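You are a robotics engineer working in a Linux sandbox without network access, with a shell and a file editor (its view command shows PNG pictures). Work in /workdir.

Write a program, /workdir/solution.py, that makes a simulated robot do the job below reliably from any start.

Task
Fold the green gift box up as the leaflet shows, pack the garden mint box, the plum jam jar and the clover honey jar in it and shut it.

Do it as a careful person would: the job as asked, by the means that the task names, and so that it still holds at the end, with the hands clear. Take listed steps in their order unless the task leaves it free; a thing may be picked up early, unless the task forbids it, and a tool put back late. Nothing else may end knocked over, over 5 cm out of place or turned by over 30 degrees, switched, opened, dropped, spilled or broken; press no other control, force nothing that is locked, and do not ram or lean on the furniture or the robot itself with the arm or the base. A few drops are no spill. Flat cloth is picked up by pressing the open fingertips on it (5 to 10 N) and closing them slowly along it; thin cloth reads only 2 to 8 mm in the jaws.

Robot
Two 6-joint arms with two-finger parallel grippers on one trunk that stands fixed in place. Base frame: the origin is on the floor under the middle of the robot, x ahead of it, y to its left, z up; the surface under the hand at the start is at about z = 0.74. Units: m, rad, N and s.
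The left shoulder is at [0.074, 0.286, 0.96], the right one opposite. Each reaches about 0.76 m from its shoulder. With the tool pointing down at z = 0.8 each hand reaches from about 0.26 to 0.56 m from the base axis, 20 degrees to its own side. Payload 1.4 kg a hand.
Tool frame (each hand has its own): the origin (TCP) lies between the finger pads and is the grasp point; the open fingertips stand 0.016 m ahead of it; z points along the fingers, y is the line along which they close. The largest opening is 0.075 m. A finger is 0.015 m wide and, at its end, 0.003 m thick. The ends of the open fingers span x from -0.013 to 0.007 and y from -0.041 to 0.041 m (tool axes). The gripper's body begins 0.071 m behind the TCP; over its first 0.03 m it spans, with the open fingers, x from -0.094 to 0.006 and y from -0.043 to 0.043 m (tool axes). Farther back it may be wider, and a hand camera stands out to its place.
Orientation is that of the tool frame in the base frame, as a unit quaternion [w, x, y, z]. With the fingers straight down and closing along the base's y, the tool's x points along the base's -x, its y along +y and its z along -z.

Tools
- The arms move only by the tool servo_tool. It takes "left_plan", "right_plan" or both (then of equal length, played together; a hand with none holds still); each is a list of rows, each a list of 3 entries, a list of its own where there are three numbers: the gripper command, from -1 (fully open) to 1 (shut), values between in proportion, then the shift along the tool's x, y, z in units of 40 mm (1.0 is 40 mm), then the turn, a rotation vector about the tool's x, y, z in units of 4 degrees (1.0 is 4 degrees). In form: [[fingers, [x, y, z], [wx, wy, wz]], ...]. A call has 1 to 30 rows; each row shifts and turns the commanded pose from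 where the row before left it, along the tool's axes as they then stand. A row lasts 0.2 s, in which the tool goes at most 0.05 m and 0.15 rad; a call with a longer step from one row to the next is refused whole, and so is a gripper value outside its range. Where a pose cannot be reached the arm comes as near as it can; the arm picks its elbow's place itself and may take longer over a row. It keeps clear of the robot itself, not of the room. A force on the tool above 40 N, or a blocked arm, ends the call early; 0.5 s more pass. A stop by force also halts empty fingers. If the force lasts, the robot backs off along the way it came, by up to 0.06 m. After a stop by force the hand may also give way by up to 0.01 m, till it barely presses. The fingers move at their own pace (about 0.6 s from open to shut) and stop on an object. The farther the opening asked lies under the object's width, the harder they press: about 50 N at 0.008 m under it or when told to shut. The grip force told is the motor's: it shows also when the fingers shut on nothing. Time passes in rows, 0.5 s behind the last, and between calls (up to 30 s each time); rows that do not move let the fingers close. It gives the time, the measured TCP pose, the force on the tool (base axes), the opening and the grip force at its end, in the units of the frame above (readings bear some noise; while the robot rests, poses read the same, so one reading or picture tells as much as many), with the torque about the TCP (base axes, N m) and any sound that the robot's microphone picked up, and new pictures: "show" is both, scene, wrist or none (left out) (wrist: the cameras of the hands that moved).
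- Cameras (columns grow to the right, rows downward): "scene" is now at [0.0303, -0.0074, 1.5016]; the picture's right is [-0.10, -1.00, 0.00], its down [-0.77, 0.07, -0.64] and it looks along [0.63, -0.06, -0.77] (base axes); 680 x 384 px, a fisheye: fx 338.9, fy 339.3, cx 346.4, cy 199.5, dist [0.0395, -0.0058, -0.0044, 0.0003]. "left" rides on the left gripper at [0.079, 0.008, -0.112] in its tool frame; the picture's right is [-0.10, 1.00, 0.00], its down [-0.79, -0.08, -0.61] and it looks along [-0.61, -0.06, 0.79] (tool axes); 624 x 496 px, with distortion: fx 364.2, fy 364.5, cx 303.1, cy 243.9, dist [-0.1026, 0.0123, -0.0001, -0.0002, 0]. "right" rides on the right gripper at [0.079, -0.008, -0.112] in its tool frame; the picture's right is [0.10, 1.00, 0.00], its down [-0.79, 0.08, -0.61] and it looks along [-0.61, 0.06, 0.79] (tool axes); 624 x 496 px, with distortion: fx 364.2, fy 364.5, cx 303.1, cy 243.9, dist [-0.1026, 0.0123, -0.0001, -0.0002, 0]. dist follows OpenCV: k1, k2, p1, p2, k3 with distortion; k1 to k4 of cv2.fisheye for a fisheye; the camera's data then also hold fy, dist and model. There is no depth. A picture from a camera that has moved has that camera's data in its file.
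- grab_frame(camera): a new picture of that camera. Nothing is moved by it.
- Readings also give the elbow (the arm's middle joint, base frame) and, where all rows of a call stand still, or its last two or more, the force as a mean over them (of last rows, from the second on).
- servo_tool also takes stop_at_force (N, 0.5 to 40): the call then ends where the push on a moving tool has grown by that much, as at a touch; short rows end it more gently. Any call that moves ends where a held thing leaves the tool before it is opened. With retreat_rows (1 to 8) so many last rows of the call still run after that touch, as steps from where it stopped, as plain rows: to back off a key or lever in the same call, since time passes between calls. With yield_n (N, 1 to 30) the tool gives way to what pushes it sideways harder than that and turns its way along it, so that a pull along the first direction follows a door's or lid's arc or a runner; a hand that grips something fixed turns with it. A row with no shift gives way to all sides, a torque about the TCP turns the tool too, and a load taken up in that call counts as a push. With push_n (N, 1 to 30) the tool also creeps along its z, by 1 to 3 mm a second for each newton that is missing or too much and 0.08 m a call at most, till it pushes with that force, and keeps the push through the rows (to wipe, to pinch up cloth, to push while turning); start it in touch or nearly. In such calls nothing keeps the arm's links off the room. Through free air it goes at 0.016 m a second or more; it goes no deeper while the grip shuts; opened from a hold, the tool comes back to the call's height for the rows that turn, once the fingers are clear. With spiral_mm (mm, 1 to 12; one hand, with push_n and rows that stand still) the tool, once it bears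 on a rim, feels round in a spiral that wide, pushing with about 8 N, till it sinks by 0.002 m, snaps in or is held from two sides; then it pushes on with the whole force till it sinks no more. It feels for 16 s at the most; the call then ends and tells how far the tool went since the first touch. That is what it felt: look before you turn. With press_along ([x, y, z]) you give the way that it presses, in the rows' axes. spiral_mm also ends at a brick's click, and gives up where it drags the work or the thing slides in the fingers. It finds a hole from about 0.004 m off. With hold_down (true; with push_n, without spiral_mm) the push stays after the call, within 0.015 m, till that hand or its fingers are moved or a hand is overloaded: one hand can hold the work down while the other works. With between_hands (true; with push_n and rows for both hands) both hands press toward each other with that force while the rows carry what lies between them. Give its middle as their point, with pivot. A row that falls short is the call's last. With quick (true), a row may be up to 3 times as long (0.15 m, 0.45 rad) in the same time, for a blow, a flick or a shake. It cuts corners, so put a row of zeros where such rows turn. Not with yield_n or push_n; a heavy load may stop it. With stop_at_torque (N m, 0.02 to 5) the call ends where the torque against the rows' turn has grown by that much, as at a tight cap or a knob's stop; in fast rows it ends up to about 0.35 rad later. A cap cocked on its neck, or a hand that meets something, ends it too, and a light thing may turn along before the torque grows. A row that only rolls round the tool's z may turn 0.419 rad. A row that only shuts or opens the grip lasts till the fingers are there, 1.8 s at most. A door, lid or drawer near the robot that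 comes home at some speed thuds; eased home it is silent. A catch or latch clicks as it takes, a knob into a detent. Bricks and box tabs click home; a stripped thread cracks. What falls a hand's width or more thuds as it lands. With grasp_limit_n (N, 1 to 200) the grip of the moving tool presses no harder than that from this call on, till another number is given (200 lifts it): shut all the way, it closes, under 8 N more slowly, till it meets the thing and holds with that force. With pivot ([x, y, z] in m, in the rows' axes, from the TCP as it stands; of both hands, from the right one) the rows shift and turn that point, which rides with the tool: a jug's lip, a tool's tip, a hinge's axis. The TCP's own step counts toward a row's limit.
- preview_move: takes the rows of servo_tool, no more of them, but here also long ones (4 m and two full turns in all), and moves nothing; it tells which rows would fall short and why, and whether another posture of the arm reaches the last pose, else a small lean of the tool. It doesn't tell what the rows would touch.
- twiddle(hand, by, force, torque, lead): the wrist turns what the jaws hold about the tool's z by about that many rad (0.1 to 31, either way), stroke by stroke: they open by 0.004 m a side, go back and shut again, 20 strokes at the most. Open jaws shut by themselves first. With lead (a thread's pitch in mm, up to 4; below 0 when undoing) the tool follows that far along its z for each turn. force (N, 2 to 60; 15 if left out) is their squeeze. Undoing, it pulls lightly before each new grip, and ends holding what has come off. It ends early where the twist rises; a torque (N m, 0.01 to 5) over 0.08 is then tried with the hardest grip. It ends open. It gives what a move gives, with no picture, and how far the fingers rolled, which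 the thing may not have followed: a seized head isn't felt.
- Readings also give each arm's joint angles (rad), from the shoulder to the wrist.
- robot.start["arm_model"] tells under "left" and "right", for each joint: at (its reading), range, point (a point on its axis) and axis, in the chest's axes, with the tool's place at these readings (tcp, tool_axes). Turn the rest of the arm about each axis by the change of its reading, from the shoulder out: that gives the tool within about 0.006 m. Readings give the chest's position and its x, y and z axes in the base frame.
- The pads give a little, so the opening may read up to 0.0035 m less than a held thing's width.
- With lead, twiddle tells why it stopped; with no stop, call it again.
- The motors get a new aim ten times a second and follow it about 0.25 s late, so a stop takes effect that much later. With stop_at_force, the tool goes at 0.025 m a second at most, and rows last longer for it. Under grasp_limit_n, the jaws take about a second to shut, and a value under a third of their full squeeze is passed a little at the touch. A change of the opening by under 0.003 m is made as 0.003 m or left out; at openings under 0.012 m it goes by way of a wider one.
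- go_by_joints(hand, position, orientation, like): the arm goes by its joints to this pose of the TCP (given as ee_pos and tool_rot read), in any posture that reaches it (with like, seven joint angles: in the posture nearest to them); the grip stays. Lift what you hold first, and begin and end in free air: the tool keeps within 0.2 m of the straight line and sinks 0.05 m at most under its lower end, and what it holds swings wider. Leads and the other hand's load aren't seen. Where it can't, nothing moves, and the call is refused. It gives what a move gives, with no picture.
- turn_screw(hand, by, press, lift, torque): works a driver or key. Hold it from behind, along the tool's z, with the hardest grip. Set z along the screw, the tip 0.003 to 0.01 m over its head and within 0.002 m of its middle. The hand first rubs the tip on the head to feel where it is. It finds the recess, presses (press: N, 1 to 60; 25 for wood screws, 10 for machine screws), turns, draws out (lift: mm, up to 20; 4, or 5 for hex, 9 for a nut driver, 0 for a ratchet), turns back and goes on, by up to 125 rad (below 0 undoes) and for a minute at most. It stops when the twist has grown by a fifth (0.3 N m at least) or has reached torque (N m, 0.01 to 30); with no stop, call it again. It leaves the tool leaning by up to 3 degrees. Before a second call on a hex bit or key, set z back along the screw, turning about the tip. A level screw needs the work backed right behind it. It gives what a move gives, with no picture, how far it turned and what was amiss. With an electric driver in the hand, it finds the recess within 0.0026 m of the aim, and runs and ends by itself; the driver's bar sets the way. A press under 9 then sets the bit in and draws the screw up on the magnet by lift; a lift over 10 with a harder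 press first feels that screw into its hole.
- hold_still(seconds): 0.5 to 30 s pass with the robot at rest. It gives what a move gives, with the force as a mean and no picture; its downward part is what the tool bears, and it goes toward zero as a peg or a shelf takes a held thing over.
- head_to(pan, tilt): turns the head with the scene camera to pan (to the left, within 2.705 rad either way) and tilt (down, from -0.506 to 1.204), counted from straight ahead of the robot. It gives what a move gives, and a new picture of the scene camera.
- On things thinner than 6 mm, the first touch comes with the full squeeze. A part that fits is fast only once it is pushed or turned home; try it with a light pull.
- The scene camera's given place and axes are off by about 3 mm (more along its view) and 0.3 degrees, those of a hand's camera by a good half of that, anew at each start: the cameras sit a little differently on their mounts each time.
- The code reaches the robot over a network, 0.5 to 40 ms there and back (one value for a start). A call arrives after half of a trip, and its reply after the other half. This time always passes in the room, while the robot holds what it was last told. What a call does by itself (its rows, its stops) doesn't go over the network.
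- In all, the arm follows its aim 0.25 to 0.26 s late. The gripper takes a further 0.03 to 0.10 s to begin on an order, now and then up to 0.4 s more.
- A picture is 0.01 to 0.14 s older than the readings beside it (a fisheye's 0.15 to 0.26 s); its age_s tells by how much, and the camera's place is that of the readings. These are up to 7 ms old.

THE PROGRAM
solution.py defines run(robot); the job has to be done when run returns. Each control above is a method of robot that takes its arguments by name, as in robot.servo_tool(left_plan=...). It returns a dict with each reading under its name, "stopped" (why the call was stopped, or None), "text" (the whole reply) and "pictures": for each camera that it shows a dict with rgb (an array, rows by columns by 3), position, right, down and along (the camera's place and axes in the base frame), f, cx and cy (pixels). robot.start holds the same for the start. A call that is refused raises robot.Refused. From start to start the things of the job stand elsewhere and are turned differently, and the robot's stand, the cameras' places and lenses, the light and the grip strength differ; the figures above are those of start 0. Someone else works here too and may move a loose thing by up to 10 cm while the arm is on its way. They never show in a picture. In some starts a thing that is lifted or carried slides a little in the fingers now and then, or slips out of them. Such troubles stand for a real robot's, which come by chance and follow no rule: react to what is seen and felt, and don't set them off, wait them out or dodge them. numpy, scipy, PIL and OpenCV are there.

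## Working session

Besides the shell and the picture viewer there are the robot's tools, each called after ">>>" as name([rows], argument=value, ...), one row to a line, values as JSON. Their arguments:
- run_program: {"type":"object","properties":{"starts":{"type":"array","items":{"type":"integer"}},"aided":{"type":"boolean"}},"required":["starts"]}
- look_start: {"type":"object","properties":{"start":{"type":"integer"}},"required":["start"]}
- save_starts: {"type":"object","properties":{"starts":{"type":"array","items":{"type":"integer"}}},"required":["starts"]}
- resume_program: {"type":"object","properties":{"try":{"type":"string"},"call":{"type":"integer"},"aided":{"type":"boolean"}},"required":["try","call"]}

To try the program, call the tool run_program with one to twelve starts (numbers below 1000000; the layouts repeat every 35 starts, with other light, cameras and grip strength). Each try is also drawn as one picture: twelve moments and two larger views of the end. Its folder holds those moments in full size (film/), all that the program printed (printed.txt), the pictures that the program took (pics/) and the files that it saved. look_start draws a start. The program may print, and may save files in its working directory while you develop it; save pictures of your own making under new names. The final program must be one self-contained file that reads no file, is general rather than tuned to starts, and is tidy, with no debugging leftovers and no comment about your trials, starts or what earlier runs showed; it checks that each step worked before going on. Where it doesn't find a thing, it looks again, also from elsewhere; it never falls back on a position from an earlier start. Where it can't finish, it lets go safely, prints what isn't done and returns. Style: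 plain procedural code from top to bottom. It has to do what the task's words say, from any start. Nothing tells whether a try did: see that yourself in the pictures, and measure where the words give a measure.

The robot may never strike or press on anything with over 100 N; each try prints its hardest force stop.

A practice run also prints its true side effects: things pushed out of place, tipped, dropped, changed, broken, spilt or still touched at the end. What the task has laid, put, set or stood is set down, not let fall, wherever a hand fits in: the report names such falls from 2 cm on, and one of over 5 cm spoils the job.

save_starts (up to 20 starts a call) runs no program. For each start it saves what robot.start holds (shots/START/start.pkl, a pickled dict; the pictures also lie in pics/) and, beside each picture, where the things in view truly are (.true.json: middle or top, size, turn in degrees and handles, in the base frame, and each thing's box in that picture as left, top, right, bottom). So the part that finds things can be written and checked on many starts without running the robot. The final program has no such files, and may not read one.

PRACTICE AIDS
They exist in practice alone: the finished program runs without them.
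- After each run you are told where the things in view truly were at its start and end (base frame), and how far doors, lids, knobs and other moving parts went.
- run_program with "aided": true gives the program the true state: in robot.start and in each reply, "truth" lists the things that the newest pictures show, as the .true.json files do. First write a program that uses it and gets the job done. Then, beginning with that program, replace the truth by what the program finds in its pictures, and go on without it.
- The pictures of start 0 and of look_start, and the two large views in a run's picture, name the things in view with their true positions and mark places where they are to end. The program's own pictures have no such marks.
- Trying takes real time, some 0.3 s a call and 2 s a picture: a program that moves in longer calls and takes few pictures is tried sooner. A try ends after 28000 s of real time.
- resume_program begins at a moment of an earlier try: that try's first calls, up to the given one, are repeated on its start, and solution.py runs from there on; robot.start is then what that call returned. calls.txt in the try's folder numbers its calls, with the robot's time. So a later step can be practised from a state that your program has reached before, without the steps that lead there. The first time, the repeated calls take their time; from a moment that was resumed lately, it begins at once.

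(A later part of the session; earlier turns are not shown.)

```bash
cd /workdir/dev && wc -l *.py | tail -40 && cat mk && cat lid.py
```

```text
    25 t1.py
    26 t10.py
     4 t11.py
    13 t12.py
    13 t13.py
    10 t14.py
     8 t15.py
    28 t16.py
    39 t17.py
     9 t18.py
    24 t19.py
    16 t2.py
     8 t20.py
    15 t21.py
    15 t22.py
     9 t23.py
     9 t24.py
     7 t25.py
    16 t26.py
    18 t27.py
     7 t28.py
     9 t29.py
    11 t3.py
    13 t4.py
    16 t5.py
    12 t6.py
     9 t7.py
    20 t8.py
     7 t9.py
   216 table.py
    18 tabs.py
    11 tq.py
    13 tv.py
    12 v1.py
    39 v2.py
    35 v3.py
    36 v4.py
    31 vis.py
    31 vis0.py
  3560 total
#!/usr/bin/env python3
# mk LASTSTAGE [MARK RUN...]
import sys,os,glob,pickle,re
os.chdir('/workdir/dev')
src=''.join(open(f).read() for f in ['arm.py','vis.py','see.py','table.py','fold.py','items.py','lid.py','dbg.py','stages.py'] if os.path.exists(f))
src+='\nLAST=%r\n'%sys.argv[1]
if len(sys.argv)>2:
    R={}
    for pat in sys.argv[3:]:
      for run in sorted(glob.glob('/workdir/runs/'+pat+'*')):
        m=re.findall(r'MARK %s (\d+)'%sys.argv[2],open(run+'/out.txt').read())
        if not m: continue
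        n=int(m[-1])+int(open(run+'/calls.txt').read().strip().split('\n')[-1].split()[0])-pickle.load(open(run+'/log.pkl','rb'))[-1][0]
        R[sys.argv[2],run]=pickle.load(open(run+'/marks.pkl','rb'))[sys.argv[2]]
        print('resume',os.path.basename(run),n)
    src+='\nRESUME=%r\n'%R
open('/workdir/solution.py','w').write(src); compile(src,'s','exec')

# ---------------------------------------------------------------- wings, tuck flap and lid
LID_PLACE = vec(0.415, 0.17, -np.pi / 2)
def hold_for_lid(h):
    stand_by(h, 40)
    grip_side(h, *((-12, 30) if h == 'right' else (-16, 46)))
    carry(h, LID_PLACE)
def fold_wing(h):
    """shut fingertips sweep the wing in, while the other hand holds the opposite wall"""
    name, most = h + ' wing', 166
    hold_for_lid(other(h))
    for _ in range(3):
        first = angle(name)
        travel(h, on_wing(h, min(first, 60), 22, 0, 100))
        look(h, expect={'lid': 0})
        move(h, [on_wing(h, min(first, 60), 22, 0, 80), on_wing(h, min(first, 60), 22, 0)])
        settle(h, 2.5)
        move(h, [on_wing(h, a) for a in np.linspace(first, most, 12)], speed=70)
        settle(h, 2.5, 2)
        wait(6)
        truth() #DEV
        move(h, [on_wing(h, a, push=0) for a in (140, 115, 95)] + [on_wing(h, 80, 20, 0, 60), on_wing(h, 45, 20, 0, 100)])
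        look(h, expect={name: 95})
        if angle(name) > 89:
            break
        most = 173
    check(angle(name) > 85, 'the %s does not stay in' % name)
    stand_by(h)
    release_side(other(h))
    stand_by(other(h))
def fold_wings():
    for h in SIDE:
        persist(fold_wing, h, creases=[[h + ' wing']])
def tuck_point(x, lid, tuck, d, off=0):
    a = lid + tuck
    return lid_point(x, lid, 114.4) + vec(0, off * cos(a) - d * sin(a), d * cos(a) + off * sin(a))
def on_tuck(lid, tuck, width, force=NONE, out=0, off=0):
    """the right hand with the tuck flap between its jaws"""
    return pose(tuck_point(45 + out * sin(65), lid, tuck, 24 + out * cos(65), off), turn([1, 0, 0], lid + tuck) @ hand(0, 0, 65), width, force)
def above_tuck(tuck, push=0, gap=0):
    """the left hand's shut fingertips on the outside of the upright lid's tuck flap"""
    return finger('left', tuck_point(35, -2, tuck, 42, 2 + gap), hand(-90, -90, 30), 0, [1, 0, 0], vec(0, 0.2 - cos(tuck), -sin(tuck)) * push)
def grip_tuck():
    h, width = 'right', np.interp(angle('tuck'), (0, 60), (50, 32))
    travel(h, pose((190, 40, 250), hand(0, 0, 50), width))
    travel(h, on_tuck(angle('lid'), angle('tuck'), width, out=90))
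    look(h, expect={name: angle(name) for name in ('lid', 'tuck')})
    lid, tuck = angle('lid'), angle('tuck')
    move(h, [on_tuck(lid, tuck, width, out=55)])
    settle(h, 2.5)
    move(h, [on_tuck(lid, tuck, width)], speed=70)
    settle(h)
    move(h, [on_tuck(lid, tuck, 0)], rest=5, grasp_limit_n=40)
    check(1 < S[h]['width'] < 8, 'the tuck flap is not in the hand')
    return lid, tuck
def fold_tuck():
    """the right hand bends the tuck flap level, and the left one pushes it on till it stays well bent"""
    h, (lid, tuck) = 'right', grip_tuck()
    move(h, [on_tuck(lid, tuck, 0, (0, 0, -7))] + [on_tuck(-2, max(a, tuck), 0, (0, 2, -7)) for a in (15, 40, 65, 92)], speed=90)
    travel('left', pose((-170, 0, 230), hand(-90, -90, 30), 0))
    look(expect={'lid': 0, 'tuck': 88})
    move('left', [above_tuck(90, gap=45), above_tuck(90, gap=12)])
    settle('left', 2.5)
    move('left', [above_tuck(90, 4)], speed=40)
    truth() #DEV
    move(h, [on_tuck(-2, 92, 16, off=6)], rest=2, grasp_limit_n=200)
    move(h, [on_tuck(-2, 92, 16, out=30, off=6), on_tuck(-2, 86, 16, out=62), pose((190, 30, 210), hand(0, 0, 55), 40)], speed=70)
    truth() #DEV
    move('left', [above_tuck(a, 5) for a in (98, 107)], speed=40)
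    settle('left', 3, 2)
    wait(2)
    truth() #DEV
    move('left', [above_tuck(a, gap=gap) for a, gap in ((95, 0), (70, 5), (60, 30))] + [pose((-170, 0, 230), hand(-90, -90, 30), 0)])
    stand_by('left')
    look(*SIDE, expect={'lid': 2, 'tuck': 60})
    check(angle('tuck') > 45, 'the tuck flap does not stay bent')
def tip_lid():
    """the right hand pulls the lid forward by its tuck flap, which breaks the lid's crease in"""
    h, (lid, tuck) = 'right', grip_tuck()
    move(h, [on_tuck(lid, tuck, 0, (0, 0, -7))] + [on_tuck(a, b, 0, (0, -f, -g)) for a, b, f, g in ((8, 60, 3, 7), (18, 56, 3, 6), (28, 51, 1, 5), (35, 45, 0, 4))], speed=70)
    settle(h, 3)
    truth() #DEV
    move(h, [on_tuck(20, 60, 0)], rest=0)
    move(h, [on_tuck(20, 60, 26, off=6)], rest=2, grasp_limit_n=200)
    move(h, [on_tuck(20, 60, 26, out=40, off=6), on_tuck(20, 52, 26, out=80), on_tuck(20, 40, 26, out=100)])
    look(h, expect={'lid': 14, 'tuck': 60})
    check(angle('lid') > 5, 'the lid does not stay tipped')
def astride(lid, tuck, roll, width, push=0, draw=0, gap=0):
    """the right hand astride the lid's front crease, its front finger on the tuck flap"""
    a = lid + tuck
    force = vec(0, -cos(a), -sin(a)) * push + vec(0, -sin(a), cos(a)) * draw
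    return finger('right', tuck_point(3, lid, tuck, 33, 3 + gap), turn([1, 0, 0], roll) @ hand(0, 0, 50), width, [0, -1, 0], force)
def on_top(lid, roll, width, press=0, gap=0):
    """the same hand with its rear finger on the lid"""
    return finger('right', lid_point(3, lid, 75, 3 + gap), turn([1, 0, 0], roll) @ hand(0, 0, 50), width, [0, 1, 0], -vec(0, cos(lid), sin(lid)) * press)
def backstop(gap, push=0, out=0):
    """the left hand's shut fingers behind the back wall"""
    return pose((-10 - out, 66 + gap, 36), turn([1, 0, 0], -15) @ hand(180, 180, 25), 0, (0, -push, 0))
def guide_tuck_in():
    """the right hand tips the lid and guides its tuck flap in behind the front wall, while the left one keeps the box from sliding"""
    h, lid, tuck = 'right', angle('lid'), angle('tuck')
    travel(h, pose(tuck_point(130, lid, tuck, 32, 50), hand(0, 0, 55), 44))
    look(h)
    move(h, [astride(lid, tuck, 8, 42, gap=22), astride(lid, tuck, 6, 42, gap=8)])
    settle(h)
    move(h, [astride(max(lid, a), max(tuck, b), 6, 42, push) for a, b, push in ((0, 0, 0), (26, 70, 1), (35, 78, 2))], speed=50)
    settle(h, 2.5, 2)
    travel('left', pose((-190, 50, 90), hand(180, 180, 30), 0))
    look('left', expect={'lid': max(lid, 32), 'tuck': 80})
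    move('left', [backstop(14, out=150), backstop(14, out=40), backstop(8)])
    settle('left')
    move('left', [backstop(0)], speed=40)
    for a, b, roll, width, push, draw, back in ((42, 87, 15, 41, 3.5, 0, 1), (48, 99, 25, 40, 5, 1, 3), (54, 111, 30, 40, 6, 3, 4.5),
                                                (61, 113, 30, 40, 6, 5, 5.5), (70, 108, 28, 46, 4.5, 6, 4.5)):
        move_both([backstop(0, back)], [astride(max(a, lid + 2), b, roll, width, push, draw)], speed=50)
        settle(h, 2.5, 2)
        truth() #DEV
    move_both([backstop(0, 1)], [on_top(76, 14, 54, 7)], speed=40, grasp_limit_n=200)
    move_both([backstop(0)], [on_top(83, 4, 72, 8)], speed=40)
    truth() #DEV
    move('left', [backstop(12), backstop(14, out=150), pose((-190, 50, 110), hand(180, 180, 30), 0)])
def lid_is_down():
    """seen from the side, the lid's edge lies level and no green stands over the box"""
    travel('right', pose((200, 0, 150), hand(0, 0, 35), 75))
    believe({'lid': 66, 'tuck': 88})
    view = look('right', expect={'lid': 90})[1]
    C, A, _ = camera_pose(view)
    if_open = world([[lid_point(-80, degrees, s) for s in range(85, 111, 5)] for degrees in range(0, 67, 3)])
    return angle('lid') > 84 and np.median(pick(view['green'], project(view, (if_open - C) @ A)), 1).max() < 0.3
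def shut_lid():
    h = 'right'
    if angle('lid') < 6:
        if np.abs((LID_PLACE - KNOWN[:3]) / [0.02, 0.03, 0.15]).max() > 1:
            hold_for_lid('left')
            release_side('left')
            stand_by('left')
        tip_lid()
    if angle('lid') < 75:
        guide_tuck_in()
    else:
        travel(h, on_top(angle('lid'), 0, 75, 0, 90))
        look(h)
        move(h, [on_top(angle('lid'), 0, 75, 0, 8)])
    move(h, [on_top(91, 0, 75, 12)], speed=30)
    bear(h, 15)
    wait(8)
    move(h, [on_top(90, 0, 75, 0, 5), on_top(90, 0, 75, 0, 90)])
    park('left')
    check(lid_is_down(), 'the lid is not shut')
def close_lid():
    persist(fold_tuck, creases=[['lid', 'tuck']])
    persist(shut_lid, creases=[['lid', 'tuck']])
def tidy_up():
    for h in SIDE:
        park(h)
    if 'tray' in S:
        persist(put_tray_back, hands=['right'])
```

```bash
cd /workdir/dev && cat arm.py
```

```text
import itertools
import re
import numpy as np
import cv2
from scipy.spatial.transform import Rotation

# ---------------------------------------------------------------- geometry

def turn(axis, degrees):
    return Rotation.from_rotvec(np.radians(degrees) * np.array(axis, float)).as_matrix()
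def from_vector(v):
    return cv2.Rodrigues(np.asarray(v, float))[0]
def to_vector(R):
    return Rotation.from_matrix(R).as_rotvec()
def rx(a):
    return np.array([[1, 0, 0], [0, np.cos(a), -np.sin(a)], [0, np.sin(a), np.cos(a)]])
def ry(a):
    return np.array([[np.cos(a), 0, np.sin(a)], [0, 1, 0], [-np.sin(a), 0, np.cos(a)]])
def rz(a):
    return np.array([[np.cos(a), -np.sin(a), 0], [np.sin(a), np.cos(a), 0], [0, 0, 1]])
def cos(degrees):
    return np.cos(np.radians(degrees))
def sin(degrees):
    return np.sin(np.radians(degrees))
def vec(*v):
    return np.array(v, float)

# ---------------------------------------------------------------- arms
SIDE = {'left': 1, 'right': -1}
Q_LOW = vec(-2.58, -1.535, 0.035, -1.535, -1.535, -2.059)
Q_HIGH = vec(2.58, 2.059, 3.054, 1.535, 1.535, 2.059)
STIFFNESS = vec(80, 80, 80, 20, 10, 10)
FLANGE = vec(0.044, 0, 0.1663)
TIP = vec(0, 0, 0.016)
HULL = np.array([(x, y * s, z) for x, y, z in ((7, 41, 0), (-94, 43, -76), (95, 18, -120), (95, 18, -150), (-74, 20, -215), (-14, 20, -215)) for s in (1, -1)]) / 1000
TABLE = 0.74
UP, NONE = vec(0, 0, 1), vec(0, 0, 0)
S = {}

def shoulder(h):
    return vec(0.06, 0.3 * SIDE[h], 0.96)
def frames(h, q):
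    R = rz(q[0])
    points, axes = [shoulder(h)], [R[:, 2]]
    p = points[0] + R @ [0.02, 0, 0]
    for j, link in ((1, [0, 0, 0.264]), (2, [-0.06, 0, 0.245]), (3, [0, 0, 0.074])):
        points.append(p); axes.append(R[:, 1])
        R = R @ ry(q[j]); p = p + R @ link
    points += [p, p]
    axes.append(R[:, 0]); R = R @ rx(q[4]); axes.append(R[:, 2])
    return np.array(points), np.array(axes), R @ rz(q[5])
def fk(h, q):
    points, _, R = frames(h, q)
    return points[5] + R @ FLANGE, R
def ik(h, p, R):
    w = p - R @ FLANGE - shoulder(h)
    q1 = np.arctan2(w[1], w[0])
    M = rz(-q1) @ R
    phi = np.arctan2(M[0, 2], M[2, 2]) % (2 * np.pi)
    r, z = np.hypot(w[0], w[1]) - 0.02 - 0.074 * np.sin(phi), w[2] - 0.074 * np.cos(phi)
    a, b = 0.264, np.hypot(0.06, 0.245)
    c = (r * r + z * z - a * a - b * b) / (2 * a * b)
    e = np.arccos(np.clip(c, -1, 1))
    q2 = np.arctan2(r, z) - np.arctan2(b * np.sin(e), a + b * np.cos(e))
    q3 = e + np.arctan2(0.06, 0.245)
    q = vec(q1, q2, q3, phi - q2 - q3, np.arcsin(np.clip(-M[1, 2], -1, 1)), np.arctan2(M[1, 0], M[1, 1]))
    return q, min(np.min(q - Q_LOW), np.min(Q_HIGH - q), (1 - c) * 3)
def gravity(h, q):
    P, A, R = frames(h, q)
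    centres = np.array([(P[1] + P[2]) / 2, (P[2] + P[3]) / 2, (P[3] + P[5]) / 2, P[5], P[5] + R @ [0.005, 0, 0.09]])
    weights = vec(1.47, 0.98, 0.47, 0.4, 0.55) * 9.81
    torque = np.zeros(6)
    for j in range(1, 6):
        d = weights[j - 1:] @ (centres[j - 1:] - P[j])
        torque[j] = d[0] * A[j, 1] - d[1] * A[j, 0]
    return torque
def joint_error(h, q):
    offset, sag, play = KNOWN[SLOT[h]][12:].reshape(3, 6)
    g = gravity(h, q)
    return offset + sag * g + play * np.tanh(g / 0.1)
def true_pose(h, q):
    shift, twist = KNOWN[SLOT[h]][6:12].reshape(2, 3)
    p, R = fk(h, q + joint_error(h, q))
    Q = from_vector(twist)
    return Q @ (p - shoulder(h)) + shoulder(h) + shift, Q @ R
def reading_for(h, p, R):
    shift, twist = KNOWN[SLOT[h]][6:12].reshape(2, 3)
    Q = from_vector(twist)
    q, margin = ik(h, Q.T @ (p - shoulder(h) - shift) + shoulder(h), Q.T @ R)
    q = q - joint_error(h, q)
    return q, min(margin + 0.03, np.min(q - Q_LOW), np.min(Q_HIGH - q))
def friction(h, q):
    g = gravity(h, q)[1]
    return vec(0.55, 0.6 + 0.18 * abs(g), 1.39, 0.43, 0.19, 0.16) / STIFFNESS, vec(0, -0.04 * g, -0.19, 0, 0, 0) / STIFFNESS
def read(reply):
    for h in SIDE:
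        a, s = reply[h + '_joint angles'], -SIDE[h]
        S[h]['q'] = vec(s * a[0], a[1], a[3], a[4], s * (a[5] - np.pi / 2), s * a[6])
        S[h]['force'] = vec(*reply.get(h + '_mean force', reply[h + '_wrist_force']))
        S[h]['width'] = reply[h + '_width'] * 1000
        S[h]['grip'] = reply[h + '_gripper_force']
    S['clicks'] += sum(line.count('click') for line in reply['text'].split('\n') if line.startswith('heard'))
    return reply
def check(condition, trouble):
    if not condition:
        raise RuntimeError(trouble)

# ---------------------------------------------------------------- poses in the box's frame (mm)
def box_frame():
    return vec(KNOWN[0], KNOWN[1], TABLE), rz(KNOWN[2])
def world(p):
    origin, Q = box_frame()
    return origin + np.asarray(p, float) @ Q.T / 1000
def local(p):
    origin, Q = box_frame()
    return (np.asarray(p) - origin) @ Q * 1000
def hand(camera, toward=0, lean=0):
    """fingers down, the camera toward one azimuth, then leaned over toward another"""
    return turn([-sin(toward), cos(toward), 0], lean) @ rz(np.radians(camera)) @ np.diag([1.0, -1, -1])
def pose(p, R, width=None, force=(0, 0, 0)):
    Q = box_frame()[1]
    return world(p), Q @ R, width, Q @ vec(*force)
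def tip(h):
    p, R = true_pose(h, S[h]['q'])
    return p + R @ TIP, R
def target(h, p, R):
    q, margin = reading_for(h, p - R @ TIP, R)
    check(margin > -0.08, "a place is out of the %s arm's reach" % h)
    return np.clip(q, Q_LOW, Q_HIGH)
def margin_at(h, key):
    return reading_for(h, key[0] - key[1] @ TIP, key[1])[1]
def ease(h, keys):
    """how far these poses keep the arm from its limits and from the trunk; 0.16 is far enough"""
    return min(min(margin_at(h, (p, R)), 0.1 + 4 * (np.min(p[0] + HULL @ R[0]) - 0.195), 0.1 + 4 * (p[0] - 0.24), 0.16) for p, R, *_ in keys)
def easiest(h, choices):
    return max(choices, key=lambda keys: ease(h, keys))

def as_plan(h, rows):
    poses = [fk(h, q) for q in [S[h]['command'], *(q for q, _ in rows)]]
    return [[float(np.clip(1 - width / 37.5, -1, 1)), (R.T @ (p2 - p) / 0.04).tolist(), (to_vector(R.T @ R2) / np.radians(4)).tolist()]
            for (p, R), (p2, R2), (_, width) in zip(poses, poses[1:], rows)]
def clear_of_trunk(h, rows):
    """shifts the rows that would meet the robot's own body a little outward"""
    for _ in range(6):
        poses = [fk(h, q) for q, _ in rows]
        if min(np.min(p[0] + HULL @ R[0]) for p, R in poses[:30]) > 0.235:
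            break
        text = S['robot'].preview_move(**{h + '_plan': as_plan(h, rows[:30])})['text']
        if "robot's body" not in text:
            break
        short = [int(number) - 1 for number in re.search(r'short: rows? ([\d, ]+)', text).group(1).split(',')]
        shifted = [S[h]['command']] + [ik(h, p + [0.005 * (i in short), 0, 0], R)[0] for i, (p, R) in enumerate(poses)]
        rows = [row for a, b, (_, width) in zip(shifted, shifted[1:], rows) for row in steps(h, a, b, width)]
    return rows
def send(plans, **options):
    """plays the rows (joint command and opening) of one hand or both"""
    plans = {h: clear_of_trunk(h, rows) for h, rows in plans.items()}
    n = max(len(rows) for rows in plans.values())
    plans = {h: rows + rows[-1:] * (n - len(rows)) for h, rows in plans.items()}
    last = {h: (S[h]['command'], S[h]['opening']) for h in SIDE}
    reply = read(S['robot'].servo_tool(**{h + '_plan': as_plan(h, rows[:30]) for h, rows in plans.items()}, **options))
    for h, rows in plans.items():
        S[h]['command'], S[h]['opening'] = rows[:30][-1]
    if reply['stopped'] or 'out of reach' in reply['text']:
        for h in SIDE:
            S[h]['command'] = S[h]['q']
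        check('left the tool' in str(reply['stopped']), 'a move was cut short')
        done = min(n - 1, int(re.search(r'row (\d+)', reply['stopped']).group(1)))
        rest = {h: plans[h][done:] if h in plans else [last[h]] for h in SIDE}
        send({h: steps(h, S[h]['q'], *rest[h][0]) + rest[h][1:] for h in SIDE})
    elif n > 30:
        send({h: rows[30:] for h, rows in plans.items()}, **options)
def steps(h, q0, q1, width, pace=1):
    """rows that take the command from q0 to q1, none longer than a row may be"""
    n = 1
    while True:
        qs = [q0 + (q1 - q0) * i / n for i in range(n + 1)]
        ps = [fk(h, q) for q in qs]
        over = max(max(np.linalg.norm(a[0] - b[0]) / 0.047, np.linalg.norm(to_vector(a[1].T @ b[1])) / 0.143) for a, b in zip(ps, ps[1:])) / pace
        if over <= 1:
            return [(q, width) for q in qs[1:]]
        n = int(np.ceil(n * over))
def command_for(h, point, force):
    """the joint command that holds the present target against friction and gives this push"""
    arm = S[h]
    P, A, R = frames(h, arm['target'])
    point = point + R @ arm.get('contact', np.zeros(3))
    dead, bias = friction(h, arm['target'])
    lead = arm['way'] * dead + bias + arm['trim']
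    return np.clip(arm['target'] + lead + np.cross(A, point - P) @ force / STIFFNESS, Q_LOW, Q_HIGH)
def row_counts(h, keys, speed):
    counts = []
    for a, b in zip([S[h]['aim'], *keys], keys):
        turned = np.linalg.norm(to_vector(a[1].T @ b[1]))
        counts.append(int(np.ceil(max(1, np.linalg.norm(b[0] - a[0]) * 5000 / speed, turned / min(0.11, speed / 800), np.linalg.norm(b[3] - a[3]) / 5))))
    return counts
def plan(h, keys, counts, speed):
    arm = S[h]
    p0, R0, w0, F0 = arm['aim']
    command, at, rows = arm['command'], arm['q'].copy(), []
    for (p, R, w, F), n in zip(keys, counts):
        w = w0 if w is None else w
        v = to_vector(R0.T @ R)
        for t in np.arange(1, n + 1) / n:
            point, force = p0 + (p - p0) * t, F0 + (F - F0) * t
            q = target(h, point, R0 @ from_vector(v * t))
            if force.any():
                arm['way'], at = np.tanh((q - arm['target']) / 0.004), q
                arm['trim'] = arm['trim'] * 0.8
            elif np.abs(q - arm['target']).max() > 1e-4:
                moves = np.abs(q - at) > 0.002
                way = np.where(moves, np.sign(q - at), arm['way'])
                arm['trim'] = np.where(way == arm['way'], arm['trim'] * 0.9, 0)
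                arm['way'], at = way, np.where(moves, q, at)
            arm['target'] = q
            new = command_for(h, point, force)
            rows += steps(h, command, new, w if w == 0 else w0 + (w - w0) * t, 1 if speed > 30 else 0.3)
            command = new
        p0, R0, w0, F0 = p, R, w, F
    arm['aim'] = p0, R0, w0, F0
    return rows
def move(h, keys, speed=120, rest=1, **options):
    rows = plan(h, keys, row_counts(h, keys, speed), speed)
    send({h: rows + rows[-1:] * rest}, **options)
def move_both(left, right, speed=120, rest=1, **options):
    """both hands move, and pass their poses together"""
    counts = np.maximum(row_counts('left', left, speed), row_counts('right', right, speed))
    plans = {'left': plan('left', left, counts, speed), 'right': plan('right', right, counts, speed)}
    send({h: rows + rows[-1:] * rest for h, rows in plans.items()}, **options)
def travel(h, key):
    arm = S[h]
    p, R, w, F = key
    w = arm['opening'] if w is None else w
    q = target(h, p, R)
    arm.update(aim=(p, R, w, F), target=q, way=np.sign(q - arm['q']), trim=np.zeros(6))
    rows = steps(h, arm['command'], command_for(h, p, F), w)
    send({h: rows + rows[-1:]})
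def settle(h, within=1.5, tries=3):
    arm = S[h]
    for _ in range(tries):
        if np.linalg.norm(tip(h)[0] - arm['aim'][0]) * 1000 < within or np.linalg.norm(arm['force']) > 20:
            return
        error = arm['target'] - arm['q']
        way = np.where(np.abs(error) > 0.0015, np.sign(error), arm['way'])
        arm['trim'] = np.clip(np.where(way * arm['way'] > 0, arm['trim'] + error, 0), -0.06, 0.06)
        arm['way'] = way
        rows = steps(h, arm['command'], command_for(h, arm['aim'][0], arm['aim'][3]), arm['opening'])
        send({h: rows + rows[-1:]})
def bear(h, newtons):
    """a hand that is in touch presses down till its reading shows that force; gives the push that it took"""
    p, R, w, F = S[h]['aim']
    for _ in range(4):
        missing = newtons - S[h]['force'][2]
        if abs(missing) < 2.5:
            break
        F = F - [0, 0, np.clip(missing, -12, 14)]
        move(h, [(p, R, w, F)], speed=30, rest=2)
    return -F[2]
def ease_off(h):
    """the hand stays where it is and stops pushing"""
    S[h].update(aim=(*tip(h), S[h]['opening'], NONE), target=S[h]['q'], way=np.zeros(6), trim=np.zeros(6), contact=NONE)
    move(h, [S[h]['aim']], rest=2)
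    return S[h]['aim'][:2]
def wait(seconds):
    read(S['robot'].hold_still(seconds=seconds))
def begin(robot):
    S.update(robot=robot, left={}, right={}, bent=set(), locked=set(), packed=set(), clicks=0)
    read(robot.start)
    for h in SIDE:
        picture, (w, *xyz) = robot.start['pictures'][h], robot.start[h + '_tool_rot']
        R = Rotation.from_quat([*xyz, w]).as_matrix()
        S[h]['eye'] = R.T @ (picture['position'] - vec(*robot.start[h + '_ee_pos'])), R.T @ np.c_[picture['right'], picture['down'], picture['along']]
        S[h].update(command=S[h]['q'], target=S[h]['q'], opening=75, way=np.zeros(6), trim=np.zeros(6), aim=(*tip(h), 75, np.zeros(3)))
```

```bash
cd /workdir/dev && cat vis.py see.py
```

```text
# ---------------------------------------------------------------- the box (mm: x right, y toward the lid)
CARD = 3.0
def mirrored(half):
    return half + [(-x, y) for x, y in half[::-1]]
# name: parent, a point of the crease, azimuth in which the panel lies from it, outline in the flat blank
PANELS = {'base': (None, (0, 0), 0, mirrored([(98.3, -59), (98.3, 59)])),
          'front': ('base', (0, -59), -90, mirrored([(10, -121.6), (94.9, -121.6), (94.9, -59)])),
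          'back': ('base', (0, 59), 90, mirrored([(94.9, 59), (94.9, 122)])),
          'lid': ('back', (0, 122), 90, mirrored([(87.1, 122), (87.1, 236.4)])),
          'tuck': ('lid', (0, 236.4), 90, mirrored([(82.5, 236.4), (81.6, 277), (75.3, 287), (64, 292.7)]))}
for side, s in SIDE.items():
    EAR = [(94.9, 63), (146, 64), (149.4, 68), (149.4, 103.7), (125, 117.3), (94.9, 120.7)]
    for name, parent, crease, outline in (
            ('front ear', 'front', 94.9, [(x, -y) for x, y in EAR]),
            ('back ear', 'back', 94.9, EAR),
            ('outer', 'base', 98.3, [(98.3, -60.5), (161.3, -60.5), (161.3, 60.5), (98.3, 60.5)]),
            ('top', side + ' outer', 161.3, [(161.3, -56.4), (168.2, -56.4), (168.2, 56.4), (161.3, 56.4)]),
            ('inner', side + ' top', 168.2, [(168.2, -56.4), (228.5, -53), (228.5, 53), (168.2, 56.4)]),
            ('wing', 'lid', 87.1, [(87.1, 123.4), (105.7, 131), (118.3, 141.5), (131.7, 158.5), (140.5, 174), (140.4, 210.5), (87.1, 230)])):
        PANELS[side + ' ' + name] = (parent, (-s * crease, 0), 90 + 90 * s, [(-s * x, y) for x, y in outline])

def folded(angles):
    """for each panel the turn and shift that take it from the flat blank to its place"""
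    placed = {'base': (np.eye(3), np.zeros(3))}
    for name, (parent, crease, out, _) in PANELS.items():
        if parent:
            R, t = placed[parent]
            F, c = turn([sin(out), -cos(out), 0], angles.get(name, 0)), vec(*crease, CARD / 2)
            placed[name] = R @ F, t + R @ (c - F @ c)
    return placed

# ---------------------------------------------------------------- seeing the box
NAMES = list(PANELS)
def blank_map():
    """the number of the panel at each millimetre of the flat blank, -1 beside it"""
    image = np.full((600, 600), -1, np.int16)
    for i, name in enumerate(NAMES):
        cv2.fillPoly(image, [np.int32((np.array(PANELS[name][3]) + [300, 200]) * 16)], i, shift=4)
    return image
BLANK = blank_map()
def panel_at(xy):
    i = np.clip(np.rint(xy + [300, 200]), 0, 599).astype(int)
    return BLANK[i[..., 1], i[..., 0]]
def blank_edges():
    """points along the panels' edges: the panel, the place, the outward normal, and whether the edge is cut"""
    rows = []
    for i, name in enumerate(NAMES):
        outline = np.array(PANELS[name][3], float)
        for a, b in zip(outline, np.roll(outline, -1, 0)):
            length = np.linalg.norm(b - a)
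            out = vec(b[1] - a[1], a[0] - b[0]) / length
            out *= np.sign(out @ (a - outline.mean(0)))
            for s in np.arange(3 + (length - 6) % 6 / 2, length - 2.9, 6):
                p = a + (b - a) * s / length
                tab = abs(p[0]) > 225 and 17 < abs(p[1]) < 45
                if not tab and np.hypot(p[0], p[1] + 121.6) > 13:
                    rows.append([i, *p, CARD / 2, *out, 0, panel_at(p + 1.2 * out) < 0])
    rows = np.array(rows)
    return rows[:, 0].astype(int), rows[:, 1:4], rows[:, 4:7], rows[:, 7] > 0
EDGE_PANEL, EDGE_POINT, EDGE_OUT, EDGE_CUT = blank_edges()
def carried_by(name):
    return {name} | (carried_by(PANELS[name][0]) if PANELS[name][0] else set())
CARRIES = np.array([[crease in carried_by(name) for crease in NAMES[1:]] for name in NAMES])

# what is estimated: the box's x, y and turn, its crease angles, then for each camera the errors of its mount and of the arm under it
BOX = 2 + len(NAMES)
SLOT = {'scene': slice(BOX, BOX + 6), 'left': slice(BOX + 6, BOX + 36), 'right': slice(BOX + 36, BOX + 66)}
ARM_DOUBT = np.r_[[0.002] * 3, [0.003] * 3, [0.007] * 3, [0.01] * 3, [0.035] * 6, 0.001, 0.002, 0.002, 0.006, 0.01, 0.005, 0.001, 0.001, 0.001, 0.002, 0.003, 0.005]
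DOUBT = np.diag(np.r_[[0.02] * 3, [0.002] * (BOX - 3), [0.003] * 3, [0.005] * 3, ARM_DOUBT, ARM_DOUBT] ** 2)
KNOWN = np.zeros(len(DOUBT))
def angle(name):
    return np.degrees(KNOWN[2 + NAMES.index(name)])
def panels_in_room():
    origin, Q = box_frame()
    placed = folded({name: angle(name) for name in NAMES[1:]})
    return np.array([Q @ placed[name][0] for name in NAMES]), np.array([origin + Q @ placed[name][1] / 1000 for name in NAMES])
def wooden(red, green, blue):
    brown = (red - blue > 0.28) & (green - red < -0.07)
    brown &= green > np.percentile(np.r_[green[brown], 5], 75) - 0.7
    return brown & (red - blue > np.percentile(np.r_[(red - blue)[brown], 0], 75) - 0.33)
def snap(camera):
    return as_view(camera, S['robot'].grab_frame(camera=camera)['pictures'][camera])
def as_view(camera, picture):
    """a picture with its greenness and the look of wood at each pixel"""
    view = dict(picture, camera=camera, slip=np.zeros(6), axes=np.c_[picture['right'], picture['down'], picture['along']])
    red, green, blue = np.log(cv2.GaussianBlur(picture['rgb'].astype(np.float32), (0, 0), 0.7) + 8).transpose(2, 0, 1)
    view['green'], view['wood'] = green - red, np.float32(wooden(red, green, blue))
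    if camera in SIDE:
        offset, turned = S[camera]['eye']
        R = view['axes'] @ turned.T
        view['q'] = ik(camera, picture['position'] - R @ offset, R)[0]
    return view
def camera_pose(view):
    """the camera's true place and axes, and how they shift and turn with each of its errors"""
    h, errors = view['camera'], KNOWN[SLOT[view['camera']]]
    if h in SIDE:
        p, R = true_pose(h, view['q'])
        C, A = p + R @ S[h]['eye'][0], R @ S[h]['eye'][1]
    else:
        C, A = vec(*view['position']), view['axes']
    C, A = C + A @ errors[:3] + view['slip'][:3], from_vector(view['slip'][3:]) @ A @ from_vector(errors[3:6])
    moves = [np.c_[A.T, np.zeros((3, 3))], np.c_[np.zeros((3, 3)), A.T]]
    if h in SIDE:
        points, axes, _ = frames(h, view['q'] + joint_error(h, view['q']))
        joints, g = np.c_[np.cross(axes, C - points), axes], gravity(h, view['q'])[:, None]
        moves += [np.eye(3, 6), np.c_[np.cross(np.eye(3), C - shoulder(h)), np.eye(3)], joints, joints * g, joints * np.tanh(g / 0.1)]
    return C, A, np.vstack(moves)
def project(view, q):
    """the pixels of points that are given in the camera's axes"""
    k, r = view['dist'], np.hypot(q[..., 0], q[..., 1]) + 1e-9
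    t = np.arctan2(r, q[..., 2])
    if view['model'] == 'fisheye':
        scale = t * np.polyval([*k[3::-1], 1], t * t) / r
    else:
        t = np.tan(np.minimum(t, 1.05))
        scale = t * np.polyval([k[4], k[1], k[0], 1], t * t) / r
    return np.stack([view['f'] * q[..., 0] * scale + view['cx'], view['fy'] * q[..., 1] * scale + view['cy']], -1)
def pick(image, pixels):
    pixels = np.float32(pixels)
    return cv2.remap(image, pixels[..., 0], pixels[..., 1], cv2.INTER_LINEAR)
def first_hit(C, P, turns, shifts, spared):
    """how far from the camera the rays toward these points meet the card, as a share of the points' distance"""
    start, way = np.einsum('kj,kji->ki', C - shifts, turns) * 1000, (P - C) @ turns * 1000
    share = (CARD / 2 - start[:, None, 2]) / (way[..., 2] + 1e-9)
    number = np.arange(len(NAMES))[:, None]
    hit = (panel_at(start[:, None, :2] + share[..., None] * way[..., :2]) == number) & (share > 0) & (number != spared)
    return np.where(hit, share, np.inf).min(0)
def match_edges(view, reach, turns, shifts, chosen):
    """seeks the card's edges within so many pixels of where they should be; gives points, panels, gradients, offsets and how many are belied"""
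    C, A, _ = camera_pose(view)
    panel, R = EDGE_PANEL[chosen], turns[EDGE_PANEL[chosen]]
    P = np.einsum('nij,nj->ni', R, EDGE_POINT[chosen] / 1000) + shifts[panel]
    out = np.einsum('nij,nj->ni', R, EDGE_OUT[chosen])
    distance = np.linalg.norm(P - C, axis=1)
    ray, face = (P - C) / distance[:, None], R[:, :, 2]
    face = -face * np.sign((face * ray).sum(1))[:, None]
    side = np.cross(np.cross(face, out), ray)
    side *= (np.sign((side * out).sum(1)) / (np.linalg.norm(side, axis=1) + 1e-9))[:, None]
    band = -(face * side).sum(1) * CARD / 1000
    rim = P + np.where(EDGE_CUT[chosen, None], face, side) * CARD / 2000
    pixel = project(view, (rim - C) @ A)
    normal = project(view, (rim + side * 0.001 - C) @ A) - pixel
    gain = np.linalg.norm(normal, axis=1) * 1000 + 1e-6
    band = np.where(EDGE_CUT[chosen], np.maximum(band, 0), 0) * gain
    seen = ((pixel > 4) & (pixel < np.array(view['green'].shape[::-1]) - 5)).all(1) & (distance > 0.06) & (gain > 200)
    seen &= first_hit(C, P, turns, shifts, panel) > 1 - 0.004 / distance
    backed = np.isfinite(first_hit(C, rim + side * ((band + 3) / gain)[:, None], turns, shifts, -1))
    seen &= np.isfinite(first_hit(C, rim - side * (2.5 / gain)[:, None], turns, shifts, -1)) & (~backed | (band > 0.9))
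    if not seen.any():
        return np.zeros((0, 3)), panel[:0], np.zeros((0, 3)), np.zeros(0), 0
    P, panel, pixel, normal, side, gain, band, backed = (a[seen] for a in (P, panel, pixel, normal, side, gain, band, backed))
    stride = np.where(backed, np.maximum(0.5, band / 6), 0.5)[:, None]
    n = int(2 * reach) + 1
    offsets = np.arange(-n - 12, n + 13) * stride
    line = pixel[:, None] + (offsets + (backed * band / 2)[:, None])[..., None] * (normal * 1000 / gain[:, None])[:, None]
    green, wood = pick(view['green'], line), pick(view['wood'], line)
    def at(profile, k):
        return profile[:, 12 + k:profile.shape[1] - 12 + k]
    def strength(k):
        return np.where(backed[:, None], np.minimum(at(green, k - 7), at(green, k + 7)) - at(green, k), at(green, k - 2) - at(green, k + 2))
    before, here, after = strength(-1), strength(0), strength(1)
    beyond = np.where(backed[:, None], at(green, 7) > 0.15, np.maximum(at(wood, 6), at(wood, 12) * (band > 2)[:, None]) > 0.5)
    found = (here > 0.1) & (here >= before) & (here > after) & (at(green, -6) > 0.15) & beyond & (np.abs(at(offsets, 0)) <= reach)
    exact = at(offsets, 0) + stride * (before - after) / (2 * np.minimum(before + after - 2 * here, -1e-6))
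    best = np.where(found, np.abs(exact) - 2 * here, np.inf).argmin(1)
    offset, ok = exact[np.arange(len(P)), best], found.any(1)
    belied = ~ok & ((wood[:, n + 6] > 0.5) | (green[:, n + 9:n + 19].min(1) > 0.2))
    return P[ok], panel[ok], (side * gain[:, None])[ok], offset[ok], belied.sum()
def fit(views, reaches, prior, free=len(KNOWN)):
    """moves the estimate till the card's edges lie on those in the pictures; gives its new doubt and the number of edges that agree"""
    weight = np.linalg.inv(DOUBT[:free, :free])
    for reach in reaches:
        turns, shifts = panels_in_room()
        parents = [NAMES.index(PANELS[name][0]) for name in NAMES[1:]]
        hinges = np.array([turns[k] @ vec(*PANELS[name][1], CARD / 2) / 1000 + shifts[k] for k, name in zip(parents, NAMES[1:])])
        axes = np.array([turns[k] @ vec(sin(PANELS[name][2]), -cos(PANELS[name][2]), 0) for k, name in zip(parents, NAMES[1:])])
        H, b, own, agree = weight.copy(), weight @ (prior - KNOWN)[:free], [], 0
        for view in views:
            P, panel, g, offset, view['belied'] = match_edges(view, reach, turns, shifts, EDGE_PANEL >= 0)
            C, _, moves = camera_pose(view)
            J, K = np.zeros((len(P), len(KNOWN))), -np.c_[g, np.cross(P - C, g)]
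            J[:, :2], J[:, 2] = g[:, :2], np.cross(P - shifts[0], g)[:, 2]
            J[:, 3:BOX] = (np.cross(axes, P[:, None] - hinges) * g[:, None]).sum(2) * CARRIES[panel]
            J[:, SLOT[view['camera']]] = K @ moves.T
            w = 0.5 / (1 + (offset / max(0.8, reach / 3)) ** 2) / max(1, reach / 4)
            J, loose = J[:, :free], np.diag(1 / np.repeat((0.0007, 0.0025) if view['camera'] in SIDE else (0.0003, 0.0005), 3) ** 2)
            U, V, c = np.linalg.inv(K.T * w @ K + loose), K.T * w @ J, K.T * w @ offset - loose @ view['slip']
            H += J.T * w @ J - V.T @ U @ V
            b += J.T * w @ offset - V.T @ U @ c
            own.append((U, V, c))
            view['agree'] = (np.abs(offset) < 1.2).sum()
            agree += view['agree']
        step = np.linalg.solve(H, b)
        KNOWN[:free] += step
        for view, (U, V, c) in zip(views, own):
            view['slip'] += U @ (c - V @ step)
    return np.linalg.inv(H), agree
def search_box(views, span, step, turn_span, turn_step):
    """tries the box all around the present estimate and keeps the pose that covers most green and least wood"""
    flat = np.mgrid[-230:231:23, -115:300:23].reshape(2, -1).T
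    panel = panel_at(flat)
    flat, panel = np.c_[flat, np.full(len(flat), CARD)][panel >= 0], panel[panel >= 0]
    turns, shifts = panels_in_room()
    P = np.einsum('nij,nj->ni', turns[panel], flat / 1000) + shifts[panel] - shifts[0]
    grid = np.mgrid[-span:span + 1e-6:step, -span:span + 1e-6:step, 0:1].reshape(3, -1).T
    yaws = np.radians(np.arange(-turn_span, turn_span + 0.1, turn_step))
    score = np.zeros((len(yaws), len(grid))) - 20 * np.linalg.norm(grid, axis=1) - np.abs(yaws)[:, None]
    for view in views:
        C, A, _ = camera_pose(view)
        evidence = np.float32(view['green'] > 0.15) - view['wood']
        for i, yaw in enumerate(yaws):
            score[i] += pick(evidence, project(view, (grid[:, None] + P @ rz(yaw).T + shifts[0] - C) @ A)).sum(1)
    i, k = np.unravel_index(score.argmax(), score.shape)
    KNOWN[:3] += [*grid[k, :2], yaws[i]]
    return score.max() / len(P)
def search_creases(views, ranges):
    """tries a crease, or one and the next, at all angles of their ranges and keeps those at which the edges agree best"""
    chosen, likely, scores = CARRIES[EDGE_PANEL, NAMES.index(next(iter(ranges))) - 1], vec(*map(angle, ranges)), {}
    for angles in itertools.product(*ranges.values()):
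        believe(dict(zip(ranges, angles)))
        turns, shifts = panels_in_room()
        scores[angles] = -0.03 * np.abs(angles - likely).sum()
        for view in views:
            offset, belied = match_edges(view, 4, turns, shifts, chosen)[3:]
            scores[angles] += np.exp(-(offset / 2.5) ** 2).sum() - 0.5 * belied
    believe(dict(zip(ranges, max(scores, key=scores.get))))
def loosen(creases):
    """from now on the box and these creases may lie otherwise than believed; gives the belief"""
    DOUBT[:BOX] = DOUBT[:, :BOX] = 0
    DOUBT[:BOX, :BOX] = np.diag(np.r_[0.01, 0.01, 0.1, np.radians([creases.get(name, 0.1) for name in NAMES[1:]])] ** 2)
    return KNOWN.copy()
def look(*hands, expect={}, anew=()):
    """finds the box; measures the creases in expect near the angles given there, and each group of creases in anew at any angle"""
    views = [snap(camera) for camera in ('scene', *hands)]
    searches = [{name: np.arange(min(angle(name), likely) - 12, max(angle(name), likely) + 25, 3)} for name, likely in expect.items()]
    searches += [{name: range(-45 if 'front ear' in name else -3, 112, 1 + 2 * len(group)) for name in group} for group in anew if group[0] not in S['locked']]
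    sought = set().union(*searches)
    believe(expect)
    belief = KNOWN.copy()
    for area in ((0.02, 0.005, 9, 3), (0.13, 0.013, 48, 6)):
        KNOWN[:] = belief
        loosen({name: 20 if name in sought else 2 for name in S['bent'] | sought})
        search_box(views, *area)
        prior = np.r_[KNOWN[:3], belief[3:]]
        for _ in range(2 if anew else 1):
            fit(views, (12, 8, 5, 3), prior, BOX)
            for ranges in searches:
                search_creases(views, ranges)
            prior[3:BOX] = np.where(np.isin(NAMES[1:], list(sought)), KNOWN[3:BOX], prior[3:BOX])
        agree = fit(views, (4, 3, 2, 2), prior, BOX)[1]
        if agree > 40 + 2 * views[0]['belied'] + sum(view['belied'] for view in views[1:]):
            S['bent'] |= {name for name in sought if name in expect or abs(angle(name)) > 6}
            return views
    KNOWN[:] = belief
    raise RuntimeError('the box is not seen as expected')
def believe(angles):
    for name, degrees in angles.items():
        KNOWN[2 + NAMES.index(name)] = np.radians(degrees)
```

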